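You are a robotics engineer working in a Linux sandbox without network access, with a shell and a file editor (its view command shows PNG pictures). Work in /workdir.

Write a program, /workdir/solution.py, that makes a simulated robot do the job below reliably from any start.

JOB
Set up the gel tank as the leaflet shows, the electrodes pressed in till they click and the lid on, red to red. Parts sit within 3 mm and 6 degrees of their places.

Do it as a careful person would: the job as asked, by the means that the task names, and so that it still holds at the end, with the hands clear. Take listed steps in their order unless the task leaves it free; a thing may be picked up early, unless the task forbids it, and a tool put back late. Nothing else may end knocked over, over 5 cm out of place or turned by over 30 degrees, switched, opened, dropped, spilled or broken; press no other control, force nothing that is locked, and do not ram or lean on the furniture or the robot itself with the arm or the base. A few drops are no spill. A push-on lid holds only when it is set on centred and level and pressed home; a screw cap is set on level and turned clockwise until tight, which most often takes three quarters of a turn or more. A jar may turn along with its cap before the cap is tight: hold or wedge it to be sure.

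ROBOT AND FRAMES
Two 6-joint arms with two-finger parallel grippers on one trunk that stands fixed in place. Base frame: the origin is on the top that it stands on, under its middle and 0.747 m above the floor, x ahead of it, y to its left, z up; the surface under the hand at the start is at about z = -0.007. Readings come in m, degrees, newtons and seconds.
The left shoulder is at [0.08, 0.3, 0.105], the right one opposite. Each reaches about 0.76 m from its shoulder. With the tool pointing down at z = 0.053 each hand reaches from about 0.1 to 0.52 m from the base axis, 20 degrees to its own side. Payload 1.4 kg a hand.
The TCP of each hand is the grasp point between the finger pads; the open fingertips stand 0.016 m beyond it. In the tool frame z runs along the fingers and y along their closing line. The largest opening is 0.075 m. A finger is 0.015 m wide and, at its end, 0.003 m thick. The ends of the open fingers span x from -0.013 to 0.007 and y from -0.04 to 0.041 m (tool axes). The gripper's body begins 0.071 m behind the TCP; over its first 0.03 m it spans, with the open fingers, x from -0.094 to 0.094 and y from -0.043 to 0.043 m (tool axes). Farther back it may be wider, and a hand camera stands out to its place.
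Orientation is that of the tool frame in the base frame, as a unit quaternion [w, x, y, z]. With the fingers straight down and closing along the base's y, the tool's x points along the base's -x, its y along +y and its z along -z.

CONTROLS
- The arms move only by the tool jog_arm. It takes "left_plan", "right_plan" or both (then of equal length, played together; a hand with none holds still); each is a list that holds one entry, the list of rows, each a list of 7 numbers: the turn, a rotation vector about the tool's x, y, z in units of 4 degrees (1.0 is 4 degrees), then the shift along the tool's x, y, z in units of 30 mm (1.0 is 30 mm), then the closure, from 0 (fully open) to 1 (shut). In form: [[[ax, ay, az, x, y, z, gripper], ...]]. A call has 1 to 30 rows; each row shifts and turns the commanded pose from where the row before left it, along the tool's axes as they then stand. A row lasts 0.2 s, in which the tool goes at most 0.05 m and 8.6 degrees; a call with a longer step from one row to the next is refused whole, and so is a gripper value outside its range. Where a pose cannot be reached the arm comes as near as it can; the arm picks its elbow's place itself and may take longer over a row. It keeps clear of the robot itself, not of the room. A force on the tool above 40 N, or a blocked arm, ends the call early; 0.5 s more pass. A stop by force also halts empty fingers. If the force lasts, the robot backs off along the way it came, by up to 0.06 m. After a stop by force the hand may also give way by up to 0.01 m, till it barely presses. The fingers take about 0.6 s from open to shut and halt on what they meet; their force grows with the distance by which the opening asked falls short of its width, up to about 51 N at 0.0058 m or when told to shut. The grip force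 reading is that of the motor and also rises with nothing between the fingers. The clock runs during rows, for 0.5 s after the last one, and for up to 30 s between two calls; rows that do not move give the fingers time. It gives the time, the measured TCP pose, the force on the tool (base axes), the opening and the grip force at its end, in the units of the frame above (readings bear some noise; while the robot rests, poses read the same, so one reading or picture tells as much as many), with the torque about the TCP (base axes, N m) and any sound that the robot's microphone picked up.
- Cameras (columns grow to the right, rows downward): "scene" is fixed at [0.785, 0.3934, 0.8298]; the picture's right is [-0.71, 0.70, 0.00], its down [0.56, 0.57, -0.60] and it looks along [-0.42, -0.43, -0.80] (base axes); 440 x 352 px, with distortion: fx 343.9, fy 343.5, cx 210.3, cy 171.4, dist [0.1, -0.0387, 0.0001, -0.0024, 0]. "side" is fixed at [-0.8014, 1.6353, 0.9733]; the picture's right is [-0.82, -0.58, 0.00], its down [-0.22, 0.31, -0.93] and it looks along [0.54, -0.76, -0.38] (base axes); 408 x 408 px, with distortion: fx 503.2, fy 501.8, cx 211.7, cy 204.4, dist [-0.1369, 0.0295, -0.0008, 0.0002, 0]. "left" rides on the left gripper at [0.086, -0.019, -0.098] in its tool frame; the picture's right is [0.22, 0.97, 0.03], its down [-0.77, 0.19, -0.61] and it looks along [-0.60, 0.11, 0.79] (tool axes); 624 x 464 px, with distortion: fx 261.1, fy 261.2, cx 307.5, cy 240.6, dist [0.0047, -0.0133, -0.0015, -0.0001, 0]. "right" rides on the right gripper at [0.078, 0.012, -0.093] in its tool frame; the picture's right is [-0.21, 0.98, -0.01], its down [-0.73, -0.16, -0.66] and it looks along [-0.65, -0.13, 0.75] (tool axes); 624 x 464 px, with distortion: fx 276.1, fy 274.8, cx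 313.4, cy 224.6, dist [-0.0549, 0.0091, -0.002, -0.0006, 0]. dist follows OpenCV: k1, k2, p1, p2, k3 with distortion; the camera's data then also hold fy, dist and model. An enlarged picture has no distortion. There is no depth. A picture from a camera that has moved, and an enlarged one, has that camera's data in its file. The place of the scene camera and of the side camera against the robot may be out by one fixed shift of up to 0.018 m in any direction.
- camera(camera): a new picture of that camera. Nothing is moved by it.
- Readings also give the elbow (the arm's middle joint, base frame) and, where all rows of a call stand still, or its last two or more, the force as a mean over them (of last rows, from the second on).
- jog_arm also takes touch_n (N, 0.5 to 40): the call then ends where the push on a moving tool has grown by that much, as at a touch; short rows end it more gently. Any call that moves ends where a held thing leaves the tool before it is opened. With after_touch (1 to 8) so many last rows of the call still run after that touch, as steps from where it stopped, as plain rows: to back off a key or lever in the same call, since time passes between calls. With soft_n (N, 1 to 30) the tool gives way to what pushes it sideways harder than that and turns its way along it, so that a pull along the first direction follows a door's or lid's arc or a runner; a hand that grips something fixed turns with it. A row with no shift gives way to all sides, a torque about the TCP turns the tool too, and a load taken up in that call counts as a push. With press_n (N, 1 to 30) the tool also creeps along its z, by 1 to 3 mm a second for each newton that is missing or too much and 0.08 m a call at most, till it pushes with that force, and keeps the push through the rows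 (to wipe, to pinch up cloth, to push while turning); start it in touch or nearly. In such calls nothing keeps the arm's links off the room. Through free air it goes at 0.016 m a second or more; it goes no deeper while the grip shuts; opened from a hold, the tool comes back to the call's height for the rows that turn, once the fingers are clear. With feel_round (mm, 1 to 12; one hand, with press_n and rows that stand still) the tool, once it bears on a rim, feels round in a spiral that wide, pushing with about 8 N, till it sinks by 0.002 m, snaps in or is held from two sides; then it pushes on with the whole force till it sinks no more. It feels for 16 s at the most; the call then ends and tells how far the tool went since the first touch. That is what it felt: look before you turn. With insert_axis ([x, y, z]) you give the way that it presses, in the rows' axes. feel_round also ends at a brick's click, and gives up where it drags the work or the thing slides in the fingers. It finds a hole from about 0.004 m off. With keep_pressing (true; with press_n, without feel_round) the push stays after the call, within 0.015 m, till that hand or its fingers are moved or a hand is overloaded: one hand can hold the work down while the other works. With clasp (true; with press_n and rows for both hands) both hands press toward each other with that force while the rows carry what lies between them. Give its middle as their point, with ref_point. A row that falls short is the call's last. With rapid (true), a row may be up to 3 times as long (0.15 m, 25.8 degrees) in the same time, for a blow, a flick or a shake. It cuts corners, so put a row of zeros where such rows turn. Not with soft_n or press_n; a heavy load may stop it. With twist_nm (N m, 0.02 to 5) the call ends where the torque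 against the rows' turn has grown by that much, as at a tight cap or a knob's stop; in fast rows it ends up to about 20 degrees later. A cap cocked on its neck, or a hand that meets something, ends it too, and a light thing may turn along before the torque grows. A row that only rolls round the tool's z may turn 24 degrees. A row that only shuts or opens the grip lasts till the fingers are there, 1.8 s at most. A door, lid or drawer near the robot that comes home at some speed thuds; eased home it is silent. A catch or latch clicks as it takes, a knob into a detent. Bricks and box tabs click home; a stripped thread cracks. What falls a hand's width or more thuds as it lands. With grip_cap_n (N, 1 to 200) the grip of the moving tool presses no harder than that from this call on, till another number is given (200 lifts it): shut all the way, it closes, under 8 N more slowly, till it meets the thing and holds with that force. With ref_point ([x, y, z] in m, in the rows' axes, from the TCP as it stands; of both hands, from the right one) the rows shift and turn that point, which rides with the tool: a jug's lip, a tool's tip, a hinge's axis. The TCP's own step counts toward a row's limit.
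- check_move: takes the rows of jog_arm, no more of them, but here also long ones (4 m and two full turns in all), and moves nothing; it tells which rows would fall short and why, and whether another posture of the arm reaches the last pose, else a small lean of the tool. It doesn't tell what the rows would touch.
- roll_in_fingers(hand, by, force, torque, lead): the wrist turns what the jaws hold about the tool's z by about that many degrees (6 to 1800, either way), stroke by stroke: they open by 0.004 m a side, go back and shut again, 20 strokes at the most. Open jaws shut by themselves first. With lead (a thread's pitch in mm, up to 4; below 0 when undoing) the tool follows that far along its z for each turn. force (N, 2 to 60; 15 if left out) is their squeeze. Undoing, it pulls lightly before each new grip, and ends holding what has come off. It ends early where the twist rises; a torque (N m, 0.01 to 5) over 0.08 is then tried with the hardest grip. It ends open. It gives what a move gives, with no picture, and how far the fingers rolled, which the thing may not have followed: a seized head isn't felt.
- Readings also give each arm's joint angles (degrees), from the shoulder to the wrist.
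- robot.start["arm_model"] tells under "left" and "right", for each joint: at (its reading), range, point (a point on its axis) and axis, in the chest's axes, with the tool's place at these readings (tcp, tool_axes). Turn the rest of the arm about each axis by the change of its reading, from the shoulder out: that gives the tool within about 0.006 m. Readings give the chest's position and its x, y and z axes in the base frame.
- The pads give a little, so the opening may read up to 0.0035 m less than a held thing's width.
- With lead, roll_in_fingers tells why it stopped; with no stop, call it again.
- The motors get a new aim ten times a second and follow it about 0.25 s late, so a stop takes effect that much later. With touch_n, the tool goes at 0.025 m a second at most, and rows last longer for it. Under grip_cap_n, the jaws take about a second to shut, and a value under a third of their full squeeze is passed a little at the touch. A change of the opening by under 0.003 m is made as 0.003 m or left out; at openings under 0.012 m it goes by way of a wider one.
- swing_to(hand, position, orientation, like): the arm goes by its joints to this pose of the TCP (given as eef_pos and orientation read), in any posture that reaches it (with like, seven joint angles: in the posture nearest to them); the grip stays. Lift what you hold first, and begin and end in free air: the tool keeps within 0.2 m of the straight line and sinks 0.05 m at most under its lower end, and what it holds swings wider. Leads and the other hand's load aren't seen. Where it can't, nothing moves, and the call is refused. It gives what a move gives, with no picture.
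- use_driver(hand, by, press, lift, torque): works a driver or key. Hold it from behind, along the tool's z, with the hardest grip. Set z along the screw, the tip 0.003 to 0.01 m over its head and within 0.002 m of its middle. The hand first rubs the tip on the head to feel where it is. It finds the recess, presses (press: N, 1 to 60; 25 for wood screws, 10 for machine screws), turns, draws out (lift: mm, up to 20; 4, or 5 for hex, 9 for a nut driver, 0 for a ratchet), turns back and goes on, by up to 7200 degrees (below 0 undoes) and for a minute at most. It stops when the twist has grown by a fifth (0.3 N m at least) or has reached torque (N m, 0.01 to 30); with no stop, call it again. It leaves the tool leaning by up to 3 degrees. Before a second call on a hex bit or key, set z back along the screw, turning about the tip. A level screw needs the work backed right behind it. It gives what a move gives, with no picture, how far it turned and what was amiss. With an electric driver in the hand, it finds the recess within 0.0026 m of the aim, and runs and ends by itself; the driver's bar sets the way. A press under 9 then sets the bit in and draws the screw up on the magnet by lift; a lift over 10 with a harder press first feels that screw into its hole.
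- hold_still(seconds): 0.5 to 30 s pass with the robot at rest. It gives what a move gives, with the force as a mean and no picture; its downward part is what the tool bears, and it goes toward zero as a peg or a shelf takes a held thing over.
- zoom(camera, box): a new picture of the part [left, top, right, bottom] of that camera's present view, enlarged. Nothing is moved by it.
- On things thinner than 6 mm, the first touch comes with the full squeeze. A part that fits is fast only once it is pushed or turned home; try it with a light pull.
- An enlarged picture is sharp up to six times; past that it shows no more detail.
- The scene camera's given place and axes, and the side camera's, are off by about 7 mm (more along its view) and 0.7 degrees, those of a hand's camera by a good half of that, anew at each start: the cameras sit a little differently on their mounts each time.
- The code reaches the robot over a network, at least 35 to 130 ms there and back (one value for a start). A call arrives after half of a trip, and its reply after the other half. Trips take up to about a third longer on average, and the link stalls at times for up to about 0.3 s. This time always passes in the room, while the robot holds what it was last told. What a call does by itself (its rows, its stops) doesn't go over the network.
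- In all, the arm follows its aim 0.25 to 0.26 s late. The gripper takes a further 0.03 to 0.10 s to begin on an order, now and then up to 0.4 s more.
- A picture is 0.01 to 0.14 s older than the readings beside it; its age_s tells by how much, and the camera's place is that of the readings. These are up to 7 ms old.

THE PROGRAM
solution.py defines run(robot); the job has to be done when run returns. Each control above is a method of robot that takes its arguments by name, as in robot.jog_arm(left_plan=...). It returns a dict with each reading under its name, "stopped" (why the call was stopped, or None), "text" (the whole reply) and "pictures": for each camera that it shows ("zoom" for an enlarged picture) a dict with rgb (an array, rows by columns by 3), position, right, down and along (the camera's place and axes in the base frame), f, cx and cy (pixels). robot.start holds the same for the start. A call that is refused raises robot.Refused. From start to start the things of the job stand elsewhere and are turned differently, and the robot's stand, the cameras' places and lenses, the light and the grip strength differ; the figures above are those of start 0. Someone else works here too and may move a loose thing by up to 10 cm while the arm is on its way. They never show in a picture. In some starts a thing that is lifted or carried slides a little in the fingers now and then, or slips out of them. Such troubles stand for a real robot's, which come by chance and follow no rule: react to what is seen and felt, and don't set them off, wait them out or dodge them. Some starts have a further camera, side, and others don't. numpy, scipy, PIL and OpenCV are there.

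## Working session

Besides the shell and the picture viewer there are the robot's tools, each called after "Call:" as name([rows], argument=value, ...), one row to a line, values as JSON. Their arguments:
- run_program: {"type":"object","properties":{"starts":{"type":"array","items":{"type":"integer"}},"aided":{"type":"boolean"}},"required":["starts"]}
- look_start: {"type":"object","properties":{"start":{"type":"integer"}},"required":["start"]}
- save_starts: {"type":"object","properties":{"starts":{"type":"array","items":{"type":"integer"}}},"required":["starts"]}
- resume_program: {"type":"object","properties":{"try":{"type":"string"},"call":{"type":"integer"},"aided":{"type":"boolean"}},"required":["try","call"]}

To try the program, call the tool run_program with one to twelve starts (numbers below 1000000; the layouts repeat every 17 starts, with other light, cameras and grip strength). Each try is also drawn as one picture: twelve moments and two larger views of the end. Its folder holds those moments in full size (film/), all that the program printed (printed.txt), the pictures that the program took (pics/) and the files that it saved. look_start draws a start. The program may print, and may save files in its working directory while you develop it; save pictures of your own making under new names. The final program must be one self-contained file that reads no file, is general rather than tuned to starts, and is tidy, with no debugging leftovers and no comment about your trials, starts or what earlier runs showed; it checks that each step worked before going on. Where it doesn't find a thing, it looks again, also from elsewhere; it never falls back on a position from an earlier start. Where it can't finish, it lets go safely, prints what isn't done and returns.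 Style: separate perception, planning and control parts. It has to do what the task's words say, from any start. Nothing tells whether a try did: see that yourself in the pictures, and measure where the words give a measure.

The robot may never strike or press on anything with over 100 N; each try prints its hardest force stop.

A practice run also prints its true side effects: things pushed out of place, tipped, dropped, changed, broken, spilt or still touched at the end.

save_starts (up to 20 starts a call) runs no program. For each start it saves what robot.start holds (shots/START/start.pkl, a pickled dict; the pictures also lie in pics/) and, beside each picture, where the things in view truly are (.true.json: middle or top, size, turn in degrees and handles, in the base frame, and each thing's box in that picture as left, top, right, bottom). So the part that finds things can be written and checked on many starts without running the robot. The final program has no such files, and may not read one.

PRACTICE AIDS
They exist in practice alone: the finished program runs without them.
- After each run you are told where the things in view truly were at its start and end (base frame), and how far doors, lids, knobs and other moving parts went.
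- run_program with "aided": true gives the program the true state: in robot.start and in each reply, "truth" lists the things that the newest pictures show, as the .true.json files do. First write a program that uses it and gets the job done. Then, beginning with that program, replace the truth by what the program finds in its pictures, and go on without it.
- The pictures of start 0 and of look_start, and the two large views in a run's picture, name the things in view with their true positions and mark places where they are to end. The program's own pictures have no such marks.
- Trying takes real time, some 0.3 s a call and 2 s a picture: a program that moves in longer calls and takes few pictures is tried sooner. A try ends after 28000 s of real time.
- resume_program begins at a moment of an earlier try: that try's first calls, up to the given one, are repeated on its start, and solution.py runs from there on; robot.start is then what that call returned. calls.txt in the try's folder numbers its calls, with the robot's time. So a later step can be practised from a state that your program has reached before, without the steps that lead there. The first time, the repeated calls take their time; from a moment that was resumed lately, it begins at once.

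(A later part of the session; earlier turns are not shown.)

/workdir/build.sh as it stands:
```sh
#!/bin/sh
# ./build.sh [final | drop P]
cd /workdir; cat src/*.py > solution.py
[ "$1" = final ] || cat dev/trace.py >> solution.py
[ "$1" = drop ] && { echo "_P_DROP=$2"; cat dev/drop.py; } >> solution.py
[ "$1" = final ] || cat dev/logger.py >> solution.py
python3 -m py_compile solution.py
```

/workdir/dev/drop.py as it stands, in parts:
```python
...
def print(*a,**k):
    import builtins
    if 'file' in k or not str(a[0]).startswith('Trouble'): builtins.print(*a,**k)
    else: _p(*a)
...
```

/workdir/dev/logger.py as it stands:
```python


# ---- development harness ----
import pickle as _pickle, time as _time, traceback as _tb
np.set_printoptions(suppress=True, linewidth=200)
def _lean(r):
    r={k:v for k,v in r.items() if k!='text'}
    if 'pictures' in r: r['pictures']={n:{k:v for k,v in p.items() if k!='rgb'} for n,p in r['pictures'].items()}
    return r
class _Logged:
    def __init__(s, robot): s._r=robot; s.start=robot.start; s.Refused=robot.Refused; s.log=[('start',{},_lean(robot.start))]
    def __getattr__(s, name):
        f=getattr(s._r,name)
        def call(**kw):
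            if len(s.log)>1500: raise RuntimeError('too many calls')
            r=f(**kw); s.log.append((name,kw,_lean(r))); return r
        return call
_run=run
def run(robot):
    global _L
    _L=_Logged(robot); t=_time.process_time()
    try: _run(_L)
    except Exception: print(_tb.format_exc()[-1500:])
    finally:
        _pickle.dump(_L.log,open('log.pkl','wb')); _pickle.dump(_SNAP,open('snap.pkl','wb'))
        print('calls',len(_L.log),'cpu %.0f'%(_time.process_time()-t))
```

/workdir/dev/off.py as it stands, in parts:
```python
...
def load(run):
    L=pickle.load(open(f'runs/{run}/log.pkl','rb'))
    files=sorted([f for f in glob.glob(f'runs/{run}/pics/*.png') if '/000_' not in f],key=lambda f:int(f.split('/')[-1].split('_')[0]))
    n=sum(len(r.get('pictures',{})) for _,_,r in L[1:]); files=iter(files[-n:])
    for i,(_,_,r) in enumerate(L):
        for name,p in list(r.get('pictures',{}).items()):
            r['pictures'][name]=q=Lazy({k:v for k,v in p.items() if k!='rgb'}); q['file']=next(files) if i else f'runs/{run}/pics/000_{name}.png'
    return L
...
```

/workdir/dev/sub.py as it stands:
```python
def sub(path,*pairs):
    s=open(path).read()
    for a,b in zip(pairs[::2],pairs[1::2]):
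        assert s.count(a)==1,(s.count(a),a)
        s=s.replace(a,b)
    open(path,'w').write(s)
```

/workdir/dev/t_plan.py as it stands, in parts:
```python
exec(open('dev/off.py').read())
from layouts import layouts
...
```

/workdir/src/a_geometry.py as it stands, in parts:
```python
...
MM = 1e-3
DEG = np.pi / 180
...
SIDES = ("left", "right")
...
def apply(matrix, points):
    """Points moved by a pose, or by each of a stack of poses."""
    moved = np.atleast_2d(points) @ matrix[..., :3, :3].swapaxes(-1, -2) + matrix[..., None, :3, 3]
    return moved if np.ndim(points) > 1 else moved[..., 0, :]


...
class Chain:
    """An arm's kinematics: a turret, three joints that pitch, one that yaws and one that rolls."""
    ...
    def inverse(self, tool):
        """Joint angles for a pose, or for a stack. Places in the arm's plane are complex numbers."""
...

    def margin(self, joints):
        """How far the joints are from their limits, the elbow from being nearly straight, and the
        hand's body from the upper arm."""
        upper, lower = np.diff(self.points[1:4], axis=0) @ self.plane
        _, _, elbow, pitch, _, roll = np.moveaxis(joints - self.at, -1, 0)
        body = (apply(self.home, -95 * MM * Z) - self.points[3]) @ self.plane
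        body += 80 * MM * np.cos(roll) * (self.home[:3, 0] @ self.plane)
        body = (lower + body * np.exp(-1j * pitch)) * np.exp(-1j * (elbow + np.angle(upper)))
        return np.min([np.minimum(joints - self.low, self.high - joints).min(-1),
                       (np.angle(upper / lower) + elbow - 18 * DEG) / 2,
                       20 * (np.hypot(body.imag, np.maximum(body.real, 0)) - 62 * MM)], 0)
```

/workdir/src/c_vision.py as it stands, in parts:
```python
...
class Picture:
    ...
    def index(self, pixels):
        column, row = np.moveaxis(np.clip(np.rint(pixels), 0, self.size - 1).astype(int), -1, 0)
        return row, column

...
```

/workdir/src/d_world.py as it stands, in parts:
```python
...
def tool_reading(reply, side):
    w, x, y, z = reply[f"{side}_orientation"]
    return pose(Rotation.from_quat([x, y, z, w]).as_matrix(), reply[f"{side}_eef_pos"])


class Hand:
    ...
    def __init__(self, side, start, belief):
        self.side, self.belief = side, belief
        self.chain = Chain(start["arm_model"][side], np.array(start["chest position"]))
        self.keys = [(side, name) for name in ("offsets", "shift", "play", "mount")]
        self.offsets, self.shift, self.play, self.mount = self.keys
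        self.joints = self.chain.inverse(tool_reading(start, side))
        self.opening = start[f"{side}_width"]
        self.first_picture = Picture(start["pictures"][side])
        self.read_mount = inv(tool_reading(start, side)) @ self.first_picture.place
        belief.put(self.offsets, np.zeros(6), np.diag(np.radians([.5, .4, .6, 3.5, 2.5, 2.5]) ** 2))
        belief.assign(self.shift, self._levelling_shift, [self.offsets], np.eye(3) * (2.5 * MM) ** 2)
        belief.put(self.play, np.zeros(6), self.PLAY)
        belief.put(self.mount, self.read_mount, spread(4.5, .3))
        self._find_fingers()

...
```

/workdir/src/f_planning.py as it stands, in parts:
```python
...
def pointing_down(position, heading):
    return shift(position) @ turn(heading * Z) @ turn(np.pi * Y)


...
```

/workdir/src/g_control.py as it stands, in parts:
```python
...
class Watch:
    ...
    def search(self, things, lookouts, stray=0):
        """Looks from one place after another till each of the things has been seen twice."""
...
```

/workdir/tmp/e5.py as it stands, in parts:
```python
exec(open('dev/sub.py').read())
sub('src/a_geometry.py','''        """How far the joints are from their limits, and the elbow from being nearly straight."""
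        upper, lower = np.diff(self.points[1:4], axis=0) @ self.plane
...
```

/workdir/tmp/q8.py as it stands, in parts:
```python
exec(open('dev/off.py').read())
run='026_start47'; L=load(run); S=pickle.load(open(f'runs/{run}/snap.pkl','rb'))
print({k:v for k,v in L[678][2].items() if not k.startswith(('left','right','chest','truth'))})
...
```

```bash
cd /workdir; export OMP_NUM_THREADS=1; cat > tmp/e6.py <<'E'
exec(open('dev/sub.py').read())
s=open('src/a_geometry.py').read(); i=s.index('    def margin(self, joints):')
s=s[:i]+'''    def margin(self, joints):
        """How far the joints are from their limits, the elbow from being nearly straight, and the
        hand's body from the turret."""
        _, shoulder, elbow, pitch, _, _ = np.moveaxis(joints - self.at, -1, 0)
        neck, upper, lower, hand = np.diff([*self.points[:4], apply(self.home, -80 * MM * Z)], axis=0) @ self.plane
        body = neck + (upper + (lower + hand * np.exp(-1j * pitch)) * np.exp(-1j * elbow)) * np.exp(-1j * shoulder)
        return np.min([np.minimum(joints - self.low, self.high - joints).min(-1),
                       (np.angle(upper / lower) + elbow - 18 * DEG) / 2, 20 * (abs(body) - 158 * MM)], 0)
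'''
open('src/a_geometry.py','w').write(s)
E
python3 tmp/e6.py
cat > tmp/q9.py <<'E'
exec(open('dev/off.py').read())
def meas(self,joints):
        _, shoulder, elbow, pitch, _, _ = np.moveaxis(joints - self.at, -1, 0)
        neck, upper, lower, hand = np.diff([*self.points[:4], apply(self.home, -80 * MM * Z)], axis=0) @ self.plane
        body = neck + (upper + (lower + hand * np.exp(-1j * pitch)) * np.exp(-1j * elbow)) * np.exp(-1j * shoulder)
        return abs(body)*1e3
run='026_start47'; L=load(run)
c=Chain(L[0][2]['arm_model']['right'],np.array(L[0][2]['chest position']))
import re
o=pickle.load(open('runs/027_start47/probe.pkl','rb')); zs=(.2,.16,.13,.11,.09,.08,.07,.06,.05,.04,.03,.02,.01)
bad=[];good=[]
for h,y,x,t in o:
    m=re.search(r'short: row ([\d, ]+)',t); s=set(map(int,m.group(1).replace(',',' ').split()))
    for i,z in list(enumerate(zs))[2:]:
        (bad if i+1 in s else good).append(round(meas(c,c.inverse(pointing_down((x,y,z),h*DEG)))))
print(sorted(bad)[-20:],sorted(good)[:20])
for d in sorted(glob.glob('runs/02[0146]_*')):
    L=pickle.load(open(d+'/log.pkl','rb')); out=[]
    for s in SIDES:
        c=Chain(L[0][2]['arm_model'][s],np.array(L[0][2]['chest position'])); j=c.inverse(np.array([tool_reading(r,s) for _,_,r in L if 'left_joint angles' in r]))
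        out.append(round(meas(c,j).min()))
    print(d[5:],out,end='; ')
E
python3 tmp/q9.py; cat dev/t_plan.py | head -40
```

```text
[175, 176, 176, 179, 179, 181, 182, 183, 185, 185, 187, 190, 193, 195, 197, 201, 205, 210, 221, 233] [124, 127, 130, 130, 132, 132, 133, 134, 135, 135, 135, 136, 137, 138, 138, 139, 139, 140, 141, 142]
020_start40 [313, 252]; 020_start41 [256, 223]; 020_start44 [276, 202]; 020_start51 [238, 252]; 020_start52 [313, 199]; 020_start53 [314, 213]; 020_start54 [288, 219]; 020_start55 [269, 209]; 021_start41 [254, 70]; 021_start42 [267, 260]; 021_start43 [279, 228]; 024_start56 [308, 172]; 024_start57 [312, 247]; 024_start58 [255, 222]; 024_start59 [261, 252]; 024_start60 [280, 215]; 024_start61 [312, 202]; 024_start62 [312, 201]; 024_start64 [267, 241]; 026_start43 [277, 211]; 026_start47 [268, 154]; 026_start49 [239, 214]; exec(open('dev/off.py').read())
from layouts import layouts
rng=np.random.default_rng(int(sys.argv[1]) if len(sys.argv)>1 else 0)
def make(s,T):
    st=pickle.load(open(f'shots/{s}/start.pkl','rb')); W=World(st); B=W.belief
    for h in W.hands.values():
        B.put(h.offsets,rng.normal(0,1,6)*np.radians([.4,.4,.4,3,2.5,2.5]),np.eye(6)*(.3*DEG)**2); B.assign(h.shift,h._levelling_shift,[h.offsets],np.eye(3)*1e-6)
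    tk=T['gel tank'][0]; B.put('scale',[tk['size'][0]/.232],np.eye(1)*1e-6); B.put('table',[tk['foot_top_z'][0]],np.eye(1)*1e-6)
    for n,ts in T.items():
        if n in NAMES:
            for t,w in zip(ts,('first ','second ')):
                th=W.things[w+'gate' if 'gate' in n else NAMES[n]]; th.sightings=3
                B.put(th,shift([*t['centre'][:2],t['centre'][2]-th.shape.high[2]*W.scale/2])@turn(t['yaw']*DEG*Z),spread(1,1))
    return W
if __name__=='__main__':
  for s,T in sorted(layouts().items()):
    if 'gel tank' not in T: continue
    W=make(s,T); P=Planner(W); B=W.belief; out=[]; t0=time.process_time()
    lf=T['gel tank leaflet'][0]; F=inv(shift([*lf['centre'][:2],lf['foot_top_z'][0]])@turn(lf['yaw']*DEG*Z)); near=[1]
    def go(h,goal):
        for tool in P.way(h,goal):
            l=W.load(h); pts=apply(F@tool,np.concatenate([h.fingers().corners,PALM.corners]+([W.corners(l,B[l])] if l else [])))
            near[0]=min(near[0],np.maximum(abs(pts[:,0])-.21,(-.0965+.5*pts[:,2]-pts[:,1])*.89).min())
        h.joints=h.joints_for(goal)
    for step in assembly_steps(W.things,list(TEETH)):
        th=step.thing
        if not th.sightings: continue
        o=th.name[:3]+':'
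        try:
          for leg in range(4):
            g=P.next_grip(step); h=g.hand; h.opening=g.opening
            o+=f"{h.side[0]}{np.degrees(np.arcsin(g.tool[2,0])):.0f}"+(f"/{g.tab.thickness}" if th.name=='lid' else '')
            lee=P.fit_opening(g,th)
            if lee<3.9*MM: o+=f'(lee{lee*1e3:.1f})'
            go(h,P.beside(h,W.place(th)@g.tool,0)); go(h,W.place(th)@g.tool); P.vacated.setdefault(th,W.corners(th)); W.hand_over(th,h,spread(1,1))
            c,turned=P.best_seat(step,g,0)
            if np.isfinite(c):
                h.opening=g.tab.thickness*MM; a=raised(P.seat(step,turned),step.entry*MM)@g.tool; v=P.over_tank(h,a,0); go(h,v)
                o+=f"[{(v-a)[0,3]*1e3:.0f}:{W.exposure_from(v,h,W.tank):.2f}/{W.exposure_from(a,h,W.tank):.2f}]"
            if np.isfinite(c): go(h,P.seat(step,turned)@g.tool); W.leave_in_tank(th,step.seat); W.join(th,step.seat); break
```

```bash
cd /workdir; export OMP_NUM_THREADS=1; sed -i 's/^    return W$/    W.fix_board(); return W/' dev/t_plan.py; time python3 dev/t_plan.py 2>&1 | sed 's/\[[^]]*\]//g' | cut -c1-220; ./build.sh
```

```text
0 red:r-18 bla:l0 tra:r-18 fir:r-6 sec:r-6 blu:r-6 gre:r-6 ora:r-6 lid:l-18/14 leaf 43 11s
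1 red:r0 bla:r0 tra:r0 fir:r0 sec:r0 blu:r0 gre:r0 ora:r0 lid:r-12/14 leaf 54 11s
2 red:r0 bla:r0 tra:r0 fir:r-6 sec:r-6 blu:r0 gre:r-6 ora:r0 lid:r-6/14 leaf 36 10s
3 red:r0 bla:r-6 tra:r-30 fir:r-6 sec:r-6 blu:r0 gre:r0 ora:r0 lid:l-6/14->(-211,120,-165)r6/14 leaf 13 13s
4 red:r-12 bla:l-12 tra:r0 fir:r-6 sec:r-6 blu:r0 gre:r0 ora:r0 lid:l-24/14->(-79,137,-165)r0/14 leaf 35 12s
5 red:r-6 bla:r-12 tra:r6 fir:r-12 sec:r-12 blu:r-6 gre:r-6 ora:r-6 lid:r-24/50->(11,120,180)r0/14 leaf 38 11s
6 red:r0 bla:r-6 tra:r-6 fir:r-6 sec:r-6 blu:r0 gre:r0 ora:r0 lid:l-18/14->(-134,126,-165)r0/14 leaf 45 12s
7 red:r-6 bla:l-6 tra:r0 fir:r-6 sec:r-6 blu:r0 gre:r0 ora:r0 lid:l-12/14->(-130,127,-165)r6/14 leaf 67 12s
8 red:r-6 bla:l-12 tra:r-6 fir:r-6 sec:r-12 blu:r-6 gre:r-6 ora:r-6 lid:l-12/14->(-117,120,-165)r6/14 leaf 47 11s
9 red:r0 bla:l6 tra:r0 fir:r-6 sec:r-6 blu:r0 gre:r0 ora:r0 lid:l-12/14->(-135,126,-165)r0/14 leaf 16 12s
10 red:r-6 bla:l6 tra:r0 fir:r-6 sec:r-6 blu:r0 gre:r-6 ora:r0 lid:l-12/14->(-118,119,-165)r0/14 leaf 12 11s
11 red:r0 bla:r0 tra:r0 fir:r0 sec:r0 blu:r0 gre:r0 ora:r0 lid:r0/14 leaf 61 10s
12 red:r0 bla:r0 tra:r0 fir:r-6 sec:r-6 blu:r0 gre:r0 ora:r0 lid:r-12/14 leaf 65 10s
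13 red:r0 bla:r-12 tra:r-6 fir:r-6 sec:r-6 blu:r0 gre:r0 ora:r0 lid:l-18/14->(-128,126,-165)r6/14 leaf 53 12s
15 red:l18 bla:l0 tra:r0 fir:r-6 sec:r-6 blu:r-6 gre:r0 ora:r0 lid:l-12/14 leaf 60 11s
16 red:r0 bla:r0 tra:r0 fir:r-6 sec:r-6 blu:r0 gre:r0 ora:r0 lid:r12/50 leaf 38 11s
real	3m3.898s
user	2m56.693s
sys	0m7.007s
```

Call:
run_program(starts=[65,66,67,68,69,70,71,72,56,40])

```text
start 65: the program ran to its end; ended at 435 s after 392 calls; force stops 0; side effects: none; picture: runs/028_start65/film.png
truly, at the start (base frame, m): gel tray middle [0.366, -0.6, 0.02], turned 172.0 degrees; casting gate middle [0.35, -0.452, 0.028], turned -74.0 degrees; casting gate middle [0.365, -0.479, 0.028], turned 116.0 degrees; blue gel comb middle [0.237, -0.425, 0.029], turned -92.0 degrees; green gel comb middle [0.221, -0.348, 0.025], turned 92.0 degrees; orange gel comb middle [0.246, -0.381, 0.025], turned 103.0 degrees; gel tank lid middle [0.389, 0.0, 0.032], turned 95.0 degrees; black electrode middle [0.253, 0.069, 0.04], turned -92.0 degrees; red electrode middle [0.251, 0.008, 0.04], turned 88.0 degrees; teal lab t-shirt middle [0.317, 0.348, 0.045], its own corners (two of the hem, then the upper outer ends) [[0.362, 0.444, 0.001], [0.343, 0.413, 0.001], [0.28, 0.446, 0.03], [0.294, 0.444, 0.003]], the middle of its top edge [0.294, 0.29, 0.078], 13% lying open; gel tank leaflet middle [0.588, 0.152, 0.132], turned -86.0 degrees; small gel pack middle [0.106, -0.641, -0.176], turned -106.0 degrees; orange tube case middle [0.359, -0.646, -0.176], turned -44.0 degrees; teal sample box inner wall middle [0.093, -0.422, -0.184], turned to 0.0 degrees (shut 90.0, open 0.0); vacuum manifold kit board middle [0.486, 0.068, -0.175], turned -92.0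 degrees
truly, at the end (base frame, m): gel tray middle [0.253, -0.17, 0.05], turned -92.0 degrees; casting gate middle [0.254, -0.116, 0.051], turned -92.0 degrees; casting gate middle [0.251, -0.222, 0.051], turned 88.0 degrees; blue gel comb middle [0.254, -0.141, 0.054], turned -92.0 degrees; green gel comb middle [0.253, -0.169, 0.053], turned 88.0 degrees; orange gel comb middle [0.252, -0.198, 0.053], turned 88.0 degrees; gel tank lid middle [0.252, -0.168, 0.072], turned -92.0 degrees; black electrode middle [0.255, -0.084, 0.052], turned -92.0 degrees; red electrode middle [0.249, -0.254, 0.052], turned 88.0 degrees; teal lab t-shirt middle [0.317, 0.346, 0.043], its own corners (two of the hem, then the upper outer ends) [[0.362, 0.444, 0.001], [0.343, 0.413, 0.001], [0.28, 0.444, 0.029], [0.294, 0.444, 0.003]], the middle of its top edge [0.294, 0.28, 0.068], 13% lying open; gel tank middle [0.252, -0.169, 0.03], turned -92.0 degrees; gel tank kit board middle [0.303, -0.171, 0.014], turned -92.0 degrees; gel tank leaflet middle [0.588, 0.152, 0.132], turned -86.0 degrees
truly, parts that move: teal sample box inner wall turns from 90 (shut) to 0 (open) degrees: 0 at the start, 0 to 0 on the way, 0 at the end
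calls 393 cpu 39

start 66: the program ran to its end; ended at 427 s after 390 calls; force stops 0; side effects: none; picture: runs/028_start66/film.png
truly, at the start (base frame, m): gel tray middle [0.463, -0.218, 0.019], turned -68.0 degrees; casting gate middle [0.39, -0.331, 0.02], turned 70.0 degrees; casting gate middle [0.4, -0.37, 0.02], turned 96.0 degrees; blue gel comb middle [0.283, -0.333, 0.021], turned -88.0 degrees; green gel comb middle [0.282, -0.289, 0.021], turned 92.0 degrees; orange gel comb middle [0.273, -0.256, 0.017], turned 95.0 degrees; gel tank lid middle [0.43, 0.013, 0.025], turned -81.0 degrees; black electrode middle [0.266, 0.184, 0.033], turned -88.0 degrees; red electrode middle [0.28, 0.135, 0.033], turned 97.0 degrees; teal lab t-shirt middle [0.313, 0.455, 0.036], its own corners (two of the hem, then the upper outer ends) [[0.351, 0.554, -0.008], [0.335, 0.523, -0.008], [0.27, 0.551, 0.021], [0.284, 0.55, -0.006]], the middle of its top edge [0.293, 0.396, 0.069], 12% lying open; gel tank leaflet middle [0.615, 0.222, 0.123], turned -90.0 degrees; gel tank kit board middle [0.335, -0.063, 0.006], turned -88.0 degrees; gel tank middle [0.281, -0.065, 0.022], turned -88.0 degrees; manifold base middle [0.566, 0.182, -0.154], turned -88.0 degrees; vacuum manifold kit board middle [0.501, 0.188, -0.184], turned -88.0 degrees
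truly, at the end (base frame, m): gel tray middle [0.282, -0.065, 0.043], turned -88.0 degrees; casting gate middle [0.279, -0.008, 0.044], turned 92.0 degrees; casting gate middle [0.283, -0.12, 0.044], turned 92.0 degrees; blue gel comb middle [0.28, -0.036, 0.047], turned -88.0 degrees; green gel comb middle [0.282, -0.065, 0.047], turned 92.0 degrees; orange gel comb middle [0.282, -0.095, 0.047], turned 92.0 degrees; gel tank lid middle [0.282, -0.065, 0.066], turned -88.0 degrees; black electrode middle [0.278, 0.024, 0.045], turned -88.0 degrees; red electrode middle [0.284, -0.153, 0.045], turned 92.0 degrees; teal lab t-shirt middle [0.313, 0.455, 0.036], its own corners (two of the hem, then the upper outer ends) [[0.351, 0.554, -0.008], [0.335, 0.523, -0.008], [0.27, 0.551, 0.021], [0.284, 0.55, -0.006]], the middle of its top edge [0.293, 0.396, 0.069], 12% lying open; gel tank middle [0.281, -0.065, 0.022], turned -88.0 degrees; gel tank kit board middle [0.335, -0.063, 0.006], turned -88.0 degrees; gel tank leaflet middle [0.615, 0.222, 0.123], turned -90.0 degrees
calls 391 cpu 38

start 67: the program ran to its end; ended at 466 s after 399 calls; force stops 0; side effects: none; picture: runs/028_start67/film.png
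truly, at the start (base frame, m): gel tray middle [0.374, -0.316, 0.027], turned 55.0 degrees; casting gate middle [0.33, -0.472, 0.028], turned 63.0 degrees; casting gate middle [0.335, -0.527, 0.028], turned 87.0 degrees; blue gel comb middle [0.211, -0.464, 0.029], turned -93.0 degrees; green gel comb middle [0.215, -0.375, 0.029], turned 87.0 degrees; orange gel comb middle [0.228, -0.4, 0.025], turned 89.0 degrees; gel tank lid middle [0.396, 0.013, 0.032], turned 76.0 degrees; black electrode middle [0.239, 0.058, 0.041], turned -93.0 degrees; red electrode middle [0.238, 0.012, 0.041], turned 82.0 degrees; teal lab t-shirt middle [0.311, 0.321, 0.042], its own corners (two of the hem, then the upper outer ends) [[0.358, 0.417, -0.001], [0.339, 0.387, -0.001], [0.276, 0.421, 0.028], [0.29, 0.419, 0.001]], the middle of its top edge [0.286, 0.262, 0.073], 13% lying open; gel tank leaflet middle [0.597, 0.08, 0.13], turned -93.0 degrees; gel tank middle [0.232, -0.193, 0.03], turned -93.0 degrees; gel tank kit board middle [0.286, -0.196, 0.013], turned -93.0 degrees
truly, at the end (base frame, m): gel tray middle [0.233, -0.194, 0.051], turned 87.0 degrees; casting gate middle [0.235, -0.137, 0.052], turned 87.0 degrees; casting gate middle [0.23, -0.25, 0.052], turned 87.0 degrees; blue gel comb middle [0.235, -0.164, 0.054], turned -94.0 degrees; green gel comb middle [0.232, -0.194, 0.054], turned 87.0 degrees; orange gel comb middle [0.231, -0.224, 0.054], turned 87.0 degrees; gel tank lid middle [0.232, -0.194, 0.074], turned -93.0 degrees; black electrode middle [0.237, -0.104, 0.053], turned -93.0 degrees; red electrode middle [0.227, -0.283, 0.053], turned 87.0 degrees; teal lab t-shirt middle [0.311, 0.321, 0.043], its own corners (two of the hem, then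 the upper outer ends) [[0.358, 0.417, -0.001], [0.339, 0.387, -0.001], [0.277, 0.421, 0.028], [0.29, 0.419, 0.001]], the middle of its top edge [0.286, 0.262, 0.073], 13% lying open; gel tank middle [0.232, -0.193, 0.03], turned -93.0 degrees; gel tank kit board middle [0.286, -0.196, 0.013], turned -93.0 degrees; gel tank leaflet middle [0.597, 0.08, 0.13], turned -93.0 degrees
calls 400 cpu 40

start 68: the program ran to its end; ended at 490 s after 441 calls; force stops 0; side effects: none; picture: runs/028_start68/film.png
truly, at the start (base frame, m): gel tray middle [0.552, -0.187, 0.014], turned -122.0 degrees; casting gate middle [0.438, -0.297, 0.022], turned 109.0 degrees; casting gate middle [0.432, -0.371, 0.022], turned 111.0 degrees; blue gel comb middle [0.323, -0.316, 0.023], turned -83.0 degrees; green gel comb middle [0.332, -0.257, 0.019], turned 105.0 degrees; orange gel comb middle [0.306, -0.245, 0.019], turned 108.0 degrees; gel tank lid middle [0.432, 0.017, 0.026], turned -93.0 degrees; black electrode middle [0.263, 0.176, 0.034], turned -83.0 degrees; red electrode middle [0.271, 0.116, 0.034], turned 97.0 degrees; gel tank leaflet middle [0.605, 0.253, 0.126], turned -84.0 degrees; teal lab t-shirt middle [0.283, 0.461, 0.039], its own corners (two of the hem, then the upper outer ends) [[0.313, 0.563, -0.005], [0.299, 0.53, -0.006], [0.232, 0.552, 0.024], [0.246, 0.553, -0.003]], the middle of its top edge [0.269, 0.4, 0.072], 12% lying open; gel tank kit board middle [0.35, -0.054, 0.008], turned -83.0 degrees; gel tank middle [0.299, -0.06, 0.024], turned -83.0 degrees; vacuum manifold kit board middle [0.494, 0.211, -0.181], turned -83.0 degrees
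truly, at the end (base frame, m): gel tray middle [0.298, -0.06, 0.043], turned -83.0 degrees; casting gate middle [0.306, -0.113, 0.044], turned 97.0 degrees; casting gate middle [0.292, -0.007, 0.044], turned 97.0 degrees; blue gel comb middle [0.296, -0.032, 0.047], turned -83.0 degrees; green gel comb middle [0.299, -0.059, 0.047], turned 97.0 degrees; orange gel comb middle [0.303, -0.088, 0.047], turned 97.0 degrees; gel tank lid middle [0.298, -0.06, 0.065], turned -83.0 degrees; black electrode middle [0.289, 0.025, 0.046], turned -83.0 degrees; red electrode middle [0.309, -0.144, 0.046], turned 97.0 degrees; teal lab t-shirt middle [0.283, 0.461, 0.039], its own corners (two of the hem, then the upper outer ends) [[0.313, 0.563, -0.005], [0.299, 0.53, -0.006], [0.232, 0.552, 0.024], [0.246, 0.553, -0.003]], the middle of its top edge [0.269, 0.4, 0.072], 12% lying open; gel tank middle [0.299, -0.06, 0.024], turned -83.0 degrees; gel tank kit board middle [0.35, -0.054, 0.008], turned -83.0 degrees; gel tank leaflet middle [0.605, 0.253, 0.126], turned -84.0 degrees
Trouble with the lid: stopped in row 4 (left hand): the held thing left the tool; the commanded pose is now the measured one.
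calls 442 cpu 42

start 69: the program ran to its end; ended at 430 s after 401 calls; force stops 0; side effects: none; picture: runs/028_start69/film.png
truly, at the start (base frame, m): gel tray middle [0.359, -0.267, 0.02], turned 92.0 degrees; casting gate middle [0.36, -0.456, 0.021], turned -67.0 degrees; casting gate middle [0.33, -0.516, 0.021], turned 80.0 degrees; blue gel comb middle [0.219, -0.439, 0.022], turned -94.0 degrees; green gel comb middle [0.205, -0.39, 0.018], turned 75.0 degrees; orange gel comb middle [0.224, -0.353, 0.022], turned 86.0 degrees; gel tank lid middle [0.366, 0.053, 0.026], turned -94.0 degrees; black electrode middle [0.253, 0.067, 0.034], turned -94.0 degrees; red electrode middle [0.257, 0.021, 0.034], turned 84.0 degrees; teal lab t-shirt middle [0.327, 0.337, 0.037], its own corners (two of the hem, then the upper outer ends) [[0.375, 0.432, -0.007], [0.355, 0.402, -0.007], [0.293, 0.437, 0.022], [0.307, 0.434, -0.005]], the middle of its top edge [0.301, 0.28, 0.07], 13% lying open; gel tank leaflet middle [0.584, 0.093, 0.124], turned -100.0 degrees; yellow tube case middle [0.195, -0.652, -0.183], turned -94.0 degrees; vacuum manifold kit board middle [0.486, 0.052, -0.182], turned -94.0 degrees
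truly, at the end (base frame, m): gel tray middle [0.242, -0.178, 0.043], turned -94.0 degrees; casting gate middle [0.239, -0.232, 0.044], turned -94.0 degrees; casting gate middle [0.247, -0.122, 0.044], turned 86.0 degrees; blue gel comb middle [0.245, -0.149, 0.047], turned -94.0 degrees; green gel comb middle [0.242, -0.178, 0.047], turned 86.0 degrees; orange gel comb middle [0.242, -0.207, 0.047], turned 86.0 degrees; gel tank lid middle [0.242, -0.178, 0.066], turned -94.0 degrees; black electrode middle [0.249, -0.09, 0.045], turned 86.0 degrees; red electrode middle [0.237, -0.264, 0.045], turned 86.0 degrees; teal lab t-shirt middle [0.326, 0.337, 0.037], its own corners (two of the hem, then the upper outer ends) [[0.375, 0.431, -0.007], [0.355, 0.402, -0.007], [0.294, 0.436, 0.022], [0.307, 0.434, -0.004]], the middle of its top edge [0.301, 0.28, 0.07], 13% lying open; gel tank middle [0.243, -0.177, 0.023], turned -94.0 degrees; gel tank kit board middle [0.295, -0.181, 0.007], turned -94.0 degrees; gel tank leaflet middle [0.584, 0.093, 0.124], turned -100.0 degrees
calls 402 cpu 37

start 70: the program ran to its end; ended at 415 s after 365 calls; force stops 0; side effects: none; picture: runs/028_start70/film.png
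truly, at the start (base frame, m): gel tray middle [0.427, -0.318, 0.02], turned -170.0 degrees; casting gate middle [0.373, -0.47, 0.021], turned 89.0 degrees; casting gate middle [0.384, -0.51, 0.021], turned 62.0 degrees; blue gel comb middle [0.249, -0.453, 0.022], turned -91.0 degrees; green gel comb middle [0.251, -0.367, 0.022], turned 89.0 degrees; orange gel comb middle [0.265, -0.385, 0.018], turned 89.0 degrees; gel tank lid middle [0.38, 0.031, 0.025], turned 97.0 degrees; black electrode middle [0.261, 0.054, 0.033], turned -91.0 degrees; red electrode middle [0.259, -0.008, 0.033], turned 89.0 degrees; teal lab t-shirt middle [0.322, 0.327, 0.037], its own corners (two of the hem, then the upper outer ends) [[0.366, 0.424, -0.007], [0.348, 0.393, -0.007], [0.285, 0.425, 0.022], [0.298, 0.424, -0.005]], the middle of its top edge [0.3, 0.27, 0.07], 13% lying open; gel tank leaflet middle [0.579, 0.097, 0.124], turned -94.0 degrees
truly, at the end (base frame, m): gel tray middle [0.262, -0.19, 0.043], turned -91.0 degrees; casting gate middle [0.264, -0.136, 0.044], turned 89.0 degrees; casting gate middle [0.261, -0.245, 0.044], turned 89.0 degrees; blue gel comb middle [0.263, -0.162, 0.046], turned -91.0 degrees; green gel comb middle [0.263, -0.19, 0.046], turned 89.0 degrees; orange gel comb middle [0.261, -0.219, 0.046], turned 89.0 degrees; gel tank lid middle [0.261, -0.191, 0.065], turned -91.0 degrees; black electrode middle [0.264, -0.103, 0.045], turned -91.0 degrees; red electrode middle [0.26, -0.277, 0.045], turned 89.0 degrees; teal lab t-shirt middle [0.322, 0.326, 0.035], its own corners (two of the hem, then the upper outer ends) [[0.366, 0.424, -0.007], [0.348, 0.393, -0.007], [0.285, 0.424, 0.021], [0.298, 0.423, -0.005]], the middle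 of its top edge [0.298, 0.263, 0.064], 13% lying open; gel tank middle [0.262, -0.19, 0.023], turned -91.0 degrees; gel tank kit board middle [0.314, -0.191, 0.006], turned -91.0 degrees; gel tank leaflet middle [0.579, 0.097, 0.124], turned -94.0 degrees
calls 366 cpu 38

start 71: the program ran to its end; ended at 493 s after 448 calls; force stops 0; side effects: none; picture: runs/028_start71/film.png
truly, at the start (base frame, m): gel tray middle [0.561, -0.551, 0.014], turned 154.0 degrees; casting gate middle [0.422, -0.433, 0.023], turned 63.0 degrees; casting gate middle [0.434, -0.481, 0.023], turned 95.0 degrees; blue gel comb middle [0.3, -0.435, 0.024], turned -85.0 degrees; green gel comb middle [0.296, -0.355, 0.02], turned 95.0 degrees; orange gel comb middle [0.278, -0.381, 0.02], turned -93.0 degrees; gel tank lid middle [0.388, 0.091, 0.027], turned 95.0 degrees; black electrode middle [0.258, 0.092, 0.036], turned -85.0 degrees; red electrode middle [0.263, 0.028, 0.036], turned 95.0 degrees; teal lab t-shirt middle [0.295, 0.36, 0.038], its own corners (two of the hem, then the upper outer ends) [[0.329, 0.461, -0.006], [0.313, 0.428, -0.007], [0.247, 0.454, 0.023], [0.261, 0.453, -0.004]], the middle of its top edge [0.278, 0.3, 0.071], 12% lying open; gel tank leaflet middle [0.576, 0.185, 0.125], turned -89.0 degrees; small gel pack middle [0.2, -0.62, -0.184]; yellow tube case middle [0.306, -0.619, -0.182], turned -81.0 degrees; orange tube case middle [0.406, -0.619, -0.182], turned 46.0 degrees
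truly, at the end (base frame, m): gel tray middle [0.285, -0.161, 0.046], turned -85.0 degrees; casting gate middle [0.281, -0.104, 0.047], turned 95.0 degrees; casting gate middle [0.29, -0.218, 0.047], turned 94.0 degrees; blue gel comb middle [0.283, -0.132, 0.05], turned -85.0 degrees; green gel comb middle [0.286, -0.162, 0.05], turned 95.0 degrees; orange gel comb middle [0.288, -0.191, 0.05], turned -86.0 degrees; gel tank lid middle [0.285, -0.162, 0.069], turned -85.0 degrees; black electrode middle [0.278, -0.07, 0.048], turned 95.0 degrees; red electrode middle [0.292, -0.251, 0.048], turned 94.0 degrees; teal lab t-shirt middle [0.295, 0.36, 0.037], its own corners (two of the hem, then the upper outer ends) [[0.329, 0.461, -0.006], [0.313, 0.428, -0.007], [0.248, 0.453, 0.022], [0.261, 0.453, -0.004]], the middle of its top edge [0.278, 0.298, 0.068], 13% lying open; gel tank middle [0.285, -0.161, 0.025], turned -85.0 degrees; gel tank kit board middle [0.34, -0.157, 0.008], turned -85.0 degrees; gel tank leaflet middle [0.576, 0.185, 0.125], turned -89.0 degrees
calls 449 cpu 42

start 72: the program ran to its end; ended at 519 s after 413 calls; force stops 0; side effects: none; picture: runs/028_start72/film.png
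truly, at the start (base frame, m): gel tray middle [0.476, -0.252, 0.023], turned -55.0 degrees; casting gate middle [0.375, -0.391, 0.026], turned -120.0 degrees; casting gate middle [0.399, -0.43, 0.026], turned 83.0 degrees; blue gel comb middle [0.268, -0.385, 0.027], turned -91.0 degrees; green gel comb middle [0.26, -0.314, 0.023], turned 99.0 degrees; orange gel comb middle [0.269, -0.341, 0.027], turned 89.0 degrees; gel tank lid middle [0.429, 0.107, 0.03], turned 104.0 degrees; black electrode middle [0.28, 0.137, 0.038], turned -91.0 degrees; red electrode middle [0.288, 0.084, 0.038], turned 101.0 degrees; teal lab t-shirt middle [0.343, 0.402, 0.04], its own corners (two of the hem, then the upper outer ends) [[0.387, 0.499, -0.003], [0.369, 0.469, -0.003], [0.306, 0.501, 0.026], [0.319, 0.499, -0.001]], the middle of its top edge [0.32, 0.343, 0.073], 13% lying open; gel tank kit board middle [0.335, -0.116, 0.011], turned -91.0 degrees; gel tank middle [0.281, -0.115, 0.028], turned -91.0 degrees; gel tank leaflet middle [0.632, 0.155, 0.128], turned -92.0 degrees; luer adapter middle [0.441, 0.421, -0.165], turned -91.0 degrees; luer adapter middle [0.493, 0.42, -0.165], turned -91.0 degrees; port stopper middle [0.548, 0.419, -0.166], turned -91.0 degrees
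truly, at the end (base frame, m): gel tray middle [0.281, -0.115, 0.048], turned 89.0 degrees; casting gate middle [0.28, -0.171, 0.049], turned -92.0 degrees; casting gate middle [0.283, -0.058, 0.049], turned 89.0 degrees; blue gel comb middle [0.282, -0.086, 0.052], turned -92.0 degrees; green gel comb middle [0.282, -0.115, 0.052], turned 89.0 degrees; orange gel comb middle [0.282, -0.145, 0.052], turned 89.0 degrees; gel tank lid middle [0.282, -0.115, 0.071], turned -91.0 degrees; black electrode middle [0.283, -0.025, 0.051], turned -91.0 degrees; red electrode middle [0.279, -0.204, 0.051], turned 89.0 degrees; teal lab t-shirt middle [0.343, 0.402, 0.041], its own corners (two of the hem, then the upper outer ends) [[0.387, 0.499, -0.003], [0.369, 0.469, -0.004], [0.306, 0.5, 0.026], [0.319, 0.499, -0.001]], the middle of its top edge [0.32, 0.344, 0.072], 13% lying open; gel tank middle [0.281, -0.115, 0.028], turned -91.0 degrees; gel tank kit board middle [0.335, -0.116, 0.011], turned -91.0 degrees; gel tank leaflet middle [0.632, 0.155, 0.128], turned -92.0 degrees
calls 414 cpu 40

start 56: the program ran to its end; ended at 397 s after 360 calls; force stops 0; side effects: none; picture: runs/028_start56/film.png
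truly, at the start (base frame, m): gel tray middle [0.499, -0.221, 0.025], turned -94.0 degrees; casting gate middle [0.44, -0.423, 0.029], turned -47.0 degrees; casting gate middle [0.443, -0.474, 0.029], turned 96.0 degrees; blue gel comb middle [0.315, -0.433, 0.03], turned -84.0 degrees; green gel comb middle [0.307, -0.348, 0.03], turned 96.0 degrees; orange gel comb middle [0.303, -0.38, 0.026], turned 95.0 degrees; gel tank lid middle [0.428, 0.028, 0.033], turned 103.0 degrees; black electrode middle [0.266, 0.066, 0.041], turned -84.0 degrees; red electrode middle [0.276, 0.014, 0.041], turned 109.0 degrees; teal lab t-shirt middle [0.294, 0.348, 0.045], its own corners (two of the hem, then the upper outer ends) [[0.326, 0.449, 0.001], [0.311, 0.416, 0.001], [0.245, 0.44, 0.03], [0.259, 0.44, 0.003]], the middle of its top edge [0.278, 0.287, 0.078], 12% lying open; gel tank kit board middle [0.348, -0.168, 0.014], turned -84.0 degrees; gel tank middle [0.296, -0.173, 0.031], turned -84.0 degrees; gel tank leaflet middle [0.603, 0.158, 0.132], turned -84.0 degrees; teal sample box right lid wing middle [0.482, -0.518, -0.184], turned to 0.0 degrees (shut 90.0, open 0.0); teal sample box right back ear middle [0.401, -0.537, -0.184], turned to 0.0 degrees (shut 90.0, open 0.0); teal sample box right side middle [0.318, -0.545, -0.184], turned to 0.0 degrees (shut 90.0, open 0.0)
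truly, at the end (base frame, m): gel tray middle [0.296, -0.174, 0.05], turned 95.0 degrees; casting gate middle [0.301, -0.227, 0.051], turned -85.0 degrees; casting gate middle [0.29, -0.12, 0.051], turned 96.0 degrees; blue gel comb middle [0.294, -0.146, 0.054], turned -85.0 degrees; green gel comb middle [0.297, -0.174, 0.054], turned 95.0 degrees; orange gel comb middle [0.3, -0.202, 0.054], turned 95.0 degrees; gel tank lid middle [0.296, -0.174, 0.073], turned -84.0 degrees; black electrode middle [0.288, -0.087, 0.053], turned -84.0 degrees; red electrode middle [0.305, -0.259, 0.053], turned 96.0 degrees; teal lab t-shirt middle [0.294, 0.348, 0.045], its own corners (two of the hem, then the upper outer ends) [[0.326, 0.449, 0.001], [0.311, 0.416, 0.001], [0.245, 0.44, 0.03], [0.259, 0.44, 0.003]], the middle of its top edge [0.278, 0.287, 0.078], 12% lying open; gel tank middle [0.296, -0.173, 0.031], turned -84.0 degrees; gel tank kit board middle [0.348, -0.168, 0.014], turned -84.0 degrees; gel tank leaflet middle [0.603, 0.158, 0.132], turned -84.0 degrees
truly, parts that move: teal sample box right lid wing turns from 90 (shut) to 0 (open) degrees: 0 at the start, 0 to 0 on the way, 0 at the end; teal sample box right back ear turns from 90 (shut) to 0 (open) degrees: 0 at the start, 0 to 0 on the way, 0 at the end; teal sample box right side turns from 90 (shut) to 0 (open) degrees: 0 at the start, 0 to 0 on the way, 0 at the end; teal sample box right front ear turns from 90 (shut) to 0 (open) degrees: -0 at the start, -0 to -0 on the way, -0 at the end
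calls 361 cpu 37

start 40: the program ran to its end; ended at 569 s after 455 calls; force stops 0; side effects: none; picture: runs/028_start40/film.png
truly, at the start (base frame, m): gel tray middle [0.518, -0.3, 0.015], turned 177.0 degrees; casting gate middle [0.406, -0.434, 0.024], turned 95.0 degrees; casting gate middle [0.403, -0.492, 0.024], turned 59.0 degrees; blue gel comb middle [0.275, -0.442, 0.025], turned -88.0 degrees; green gel comb middle [0.271, -0.367, 0.021], turned 91.0 degrees; orange gel comb middle [0.273, -0.398, 0.025], turned 92.0 degrees; gel tank lid middle [0.4, 0.067, 0.029], turned 98.0 degrees; black electrode middle [0.256, 0.074, 0.037], turned -88.0 degrees; red electrode middle [0.263, 0.027, 0.037], turned 96.0 degrees; teal lab t-shirt middle [0.303, 0.346, 0.04], its own corners (two of the hem, then the upper outer ends) [[0.341, 0.445, -0.004], [0.324, 0.413, -0.004], [0.259, 0.442, 0.025], [0.273, 0.441, -0.002]], the middle of its top edge [0.283, 0.286, 0.072], 12% lying open; gel tank leaflet middle [0.601, 0.156, 0.127], turned -91.0 degrees; small gel pack middle [0.165, -0.654, -0.182]; yellow tube case middle [0.277, -0.65, -0.181], turned -118.0 degrees; orange tube case middle [0.372, -0.64, -0.181], turned -136.0 degrees; gel tank middle [0.272, -0.174, 0.026], turned -88.0 degrees; gel tank kit board middle [0.325, -0.172, 0.01], turned -88.0 degrees
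truly, at the end (base frame, m): gel tray middle [0.271, -0.174, 0.047], turned -88.0 degrees; casting gate middle [0.269, -0.119, 0.048], turned 92.0 degrees; casting gate middle [0.274, -0.229, 0.048], turned 92.0 degrees; blue gel comb middle [0.271, -0.145, 0.05], turned -88.0 degrees; green gel comb middle [0.272, -0.175, 0.05], turned 92.0 degrees; orange gel comb middle [0.273, -0.203, 0.051], turned 92.0 degrees; gel tank lid middle [0.271, -0.175, 0.069], turned -88.0 degrees; black electrode middle [0.268, -0.086, 0.049], turned -88.0 degrees; red electrode middle [0.275, -0.262, 0.049], turned 92.0 degrees; teal lab t-shirt middle [0.302, 0.346, 0.04], its own corners (two of the hem, then the upper outer ends) [[0.341, 0.445, -0.004], [0.324, 0.413, -0.005], [0.259, 0.442, 0.025], [0.273, 0.441, -0.002]], the middle of its top edge [0.283, 0.287, 0.073], 12% lying open; gel tank middle [0.272, -0.174, 0.026], turned -88.0 degrees; gel tank kit board middle [0.325, -0.172, 0.01], turned -88.0 degrees; gel tank leaflet middle [0.601, 0.156, 0.127], turned -91.0 degrees
Trouble with the first gate: stopped in row 5 (right hand): the held thing left the tool; the commanded pose is now the measured one.
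calls 456 cpu 77
```

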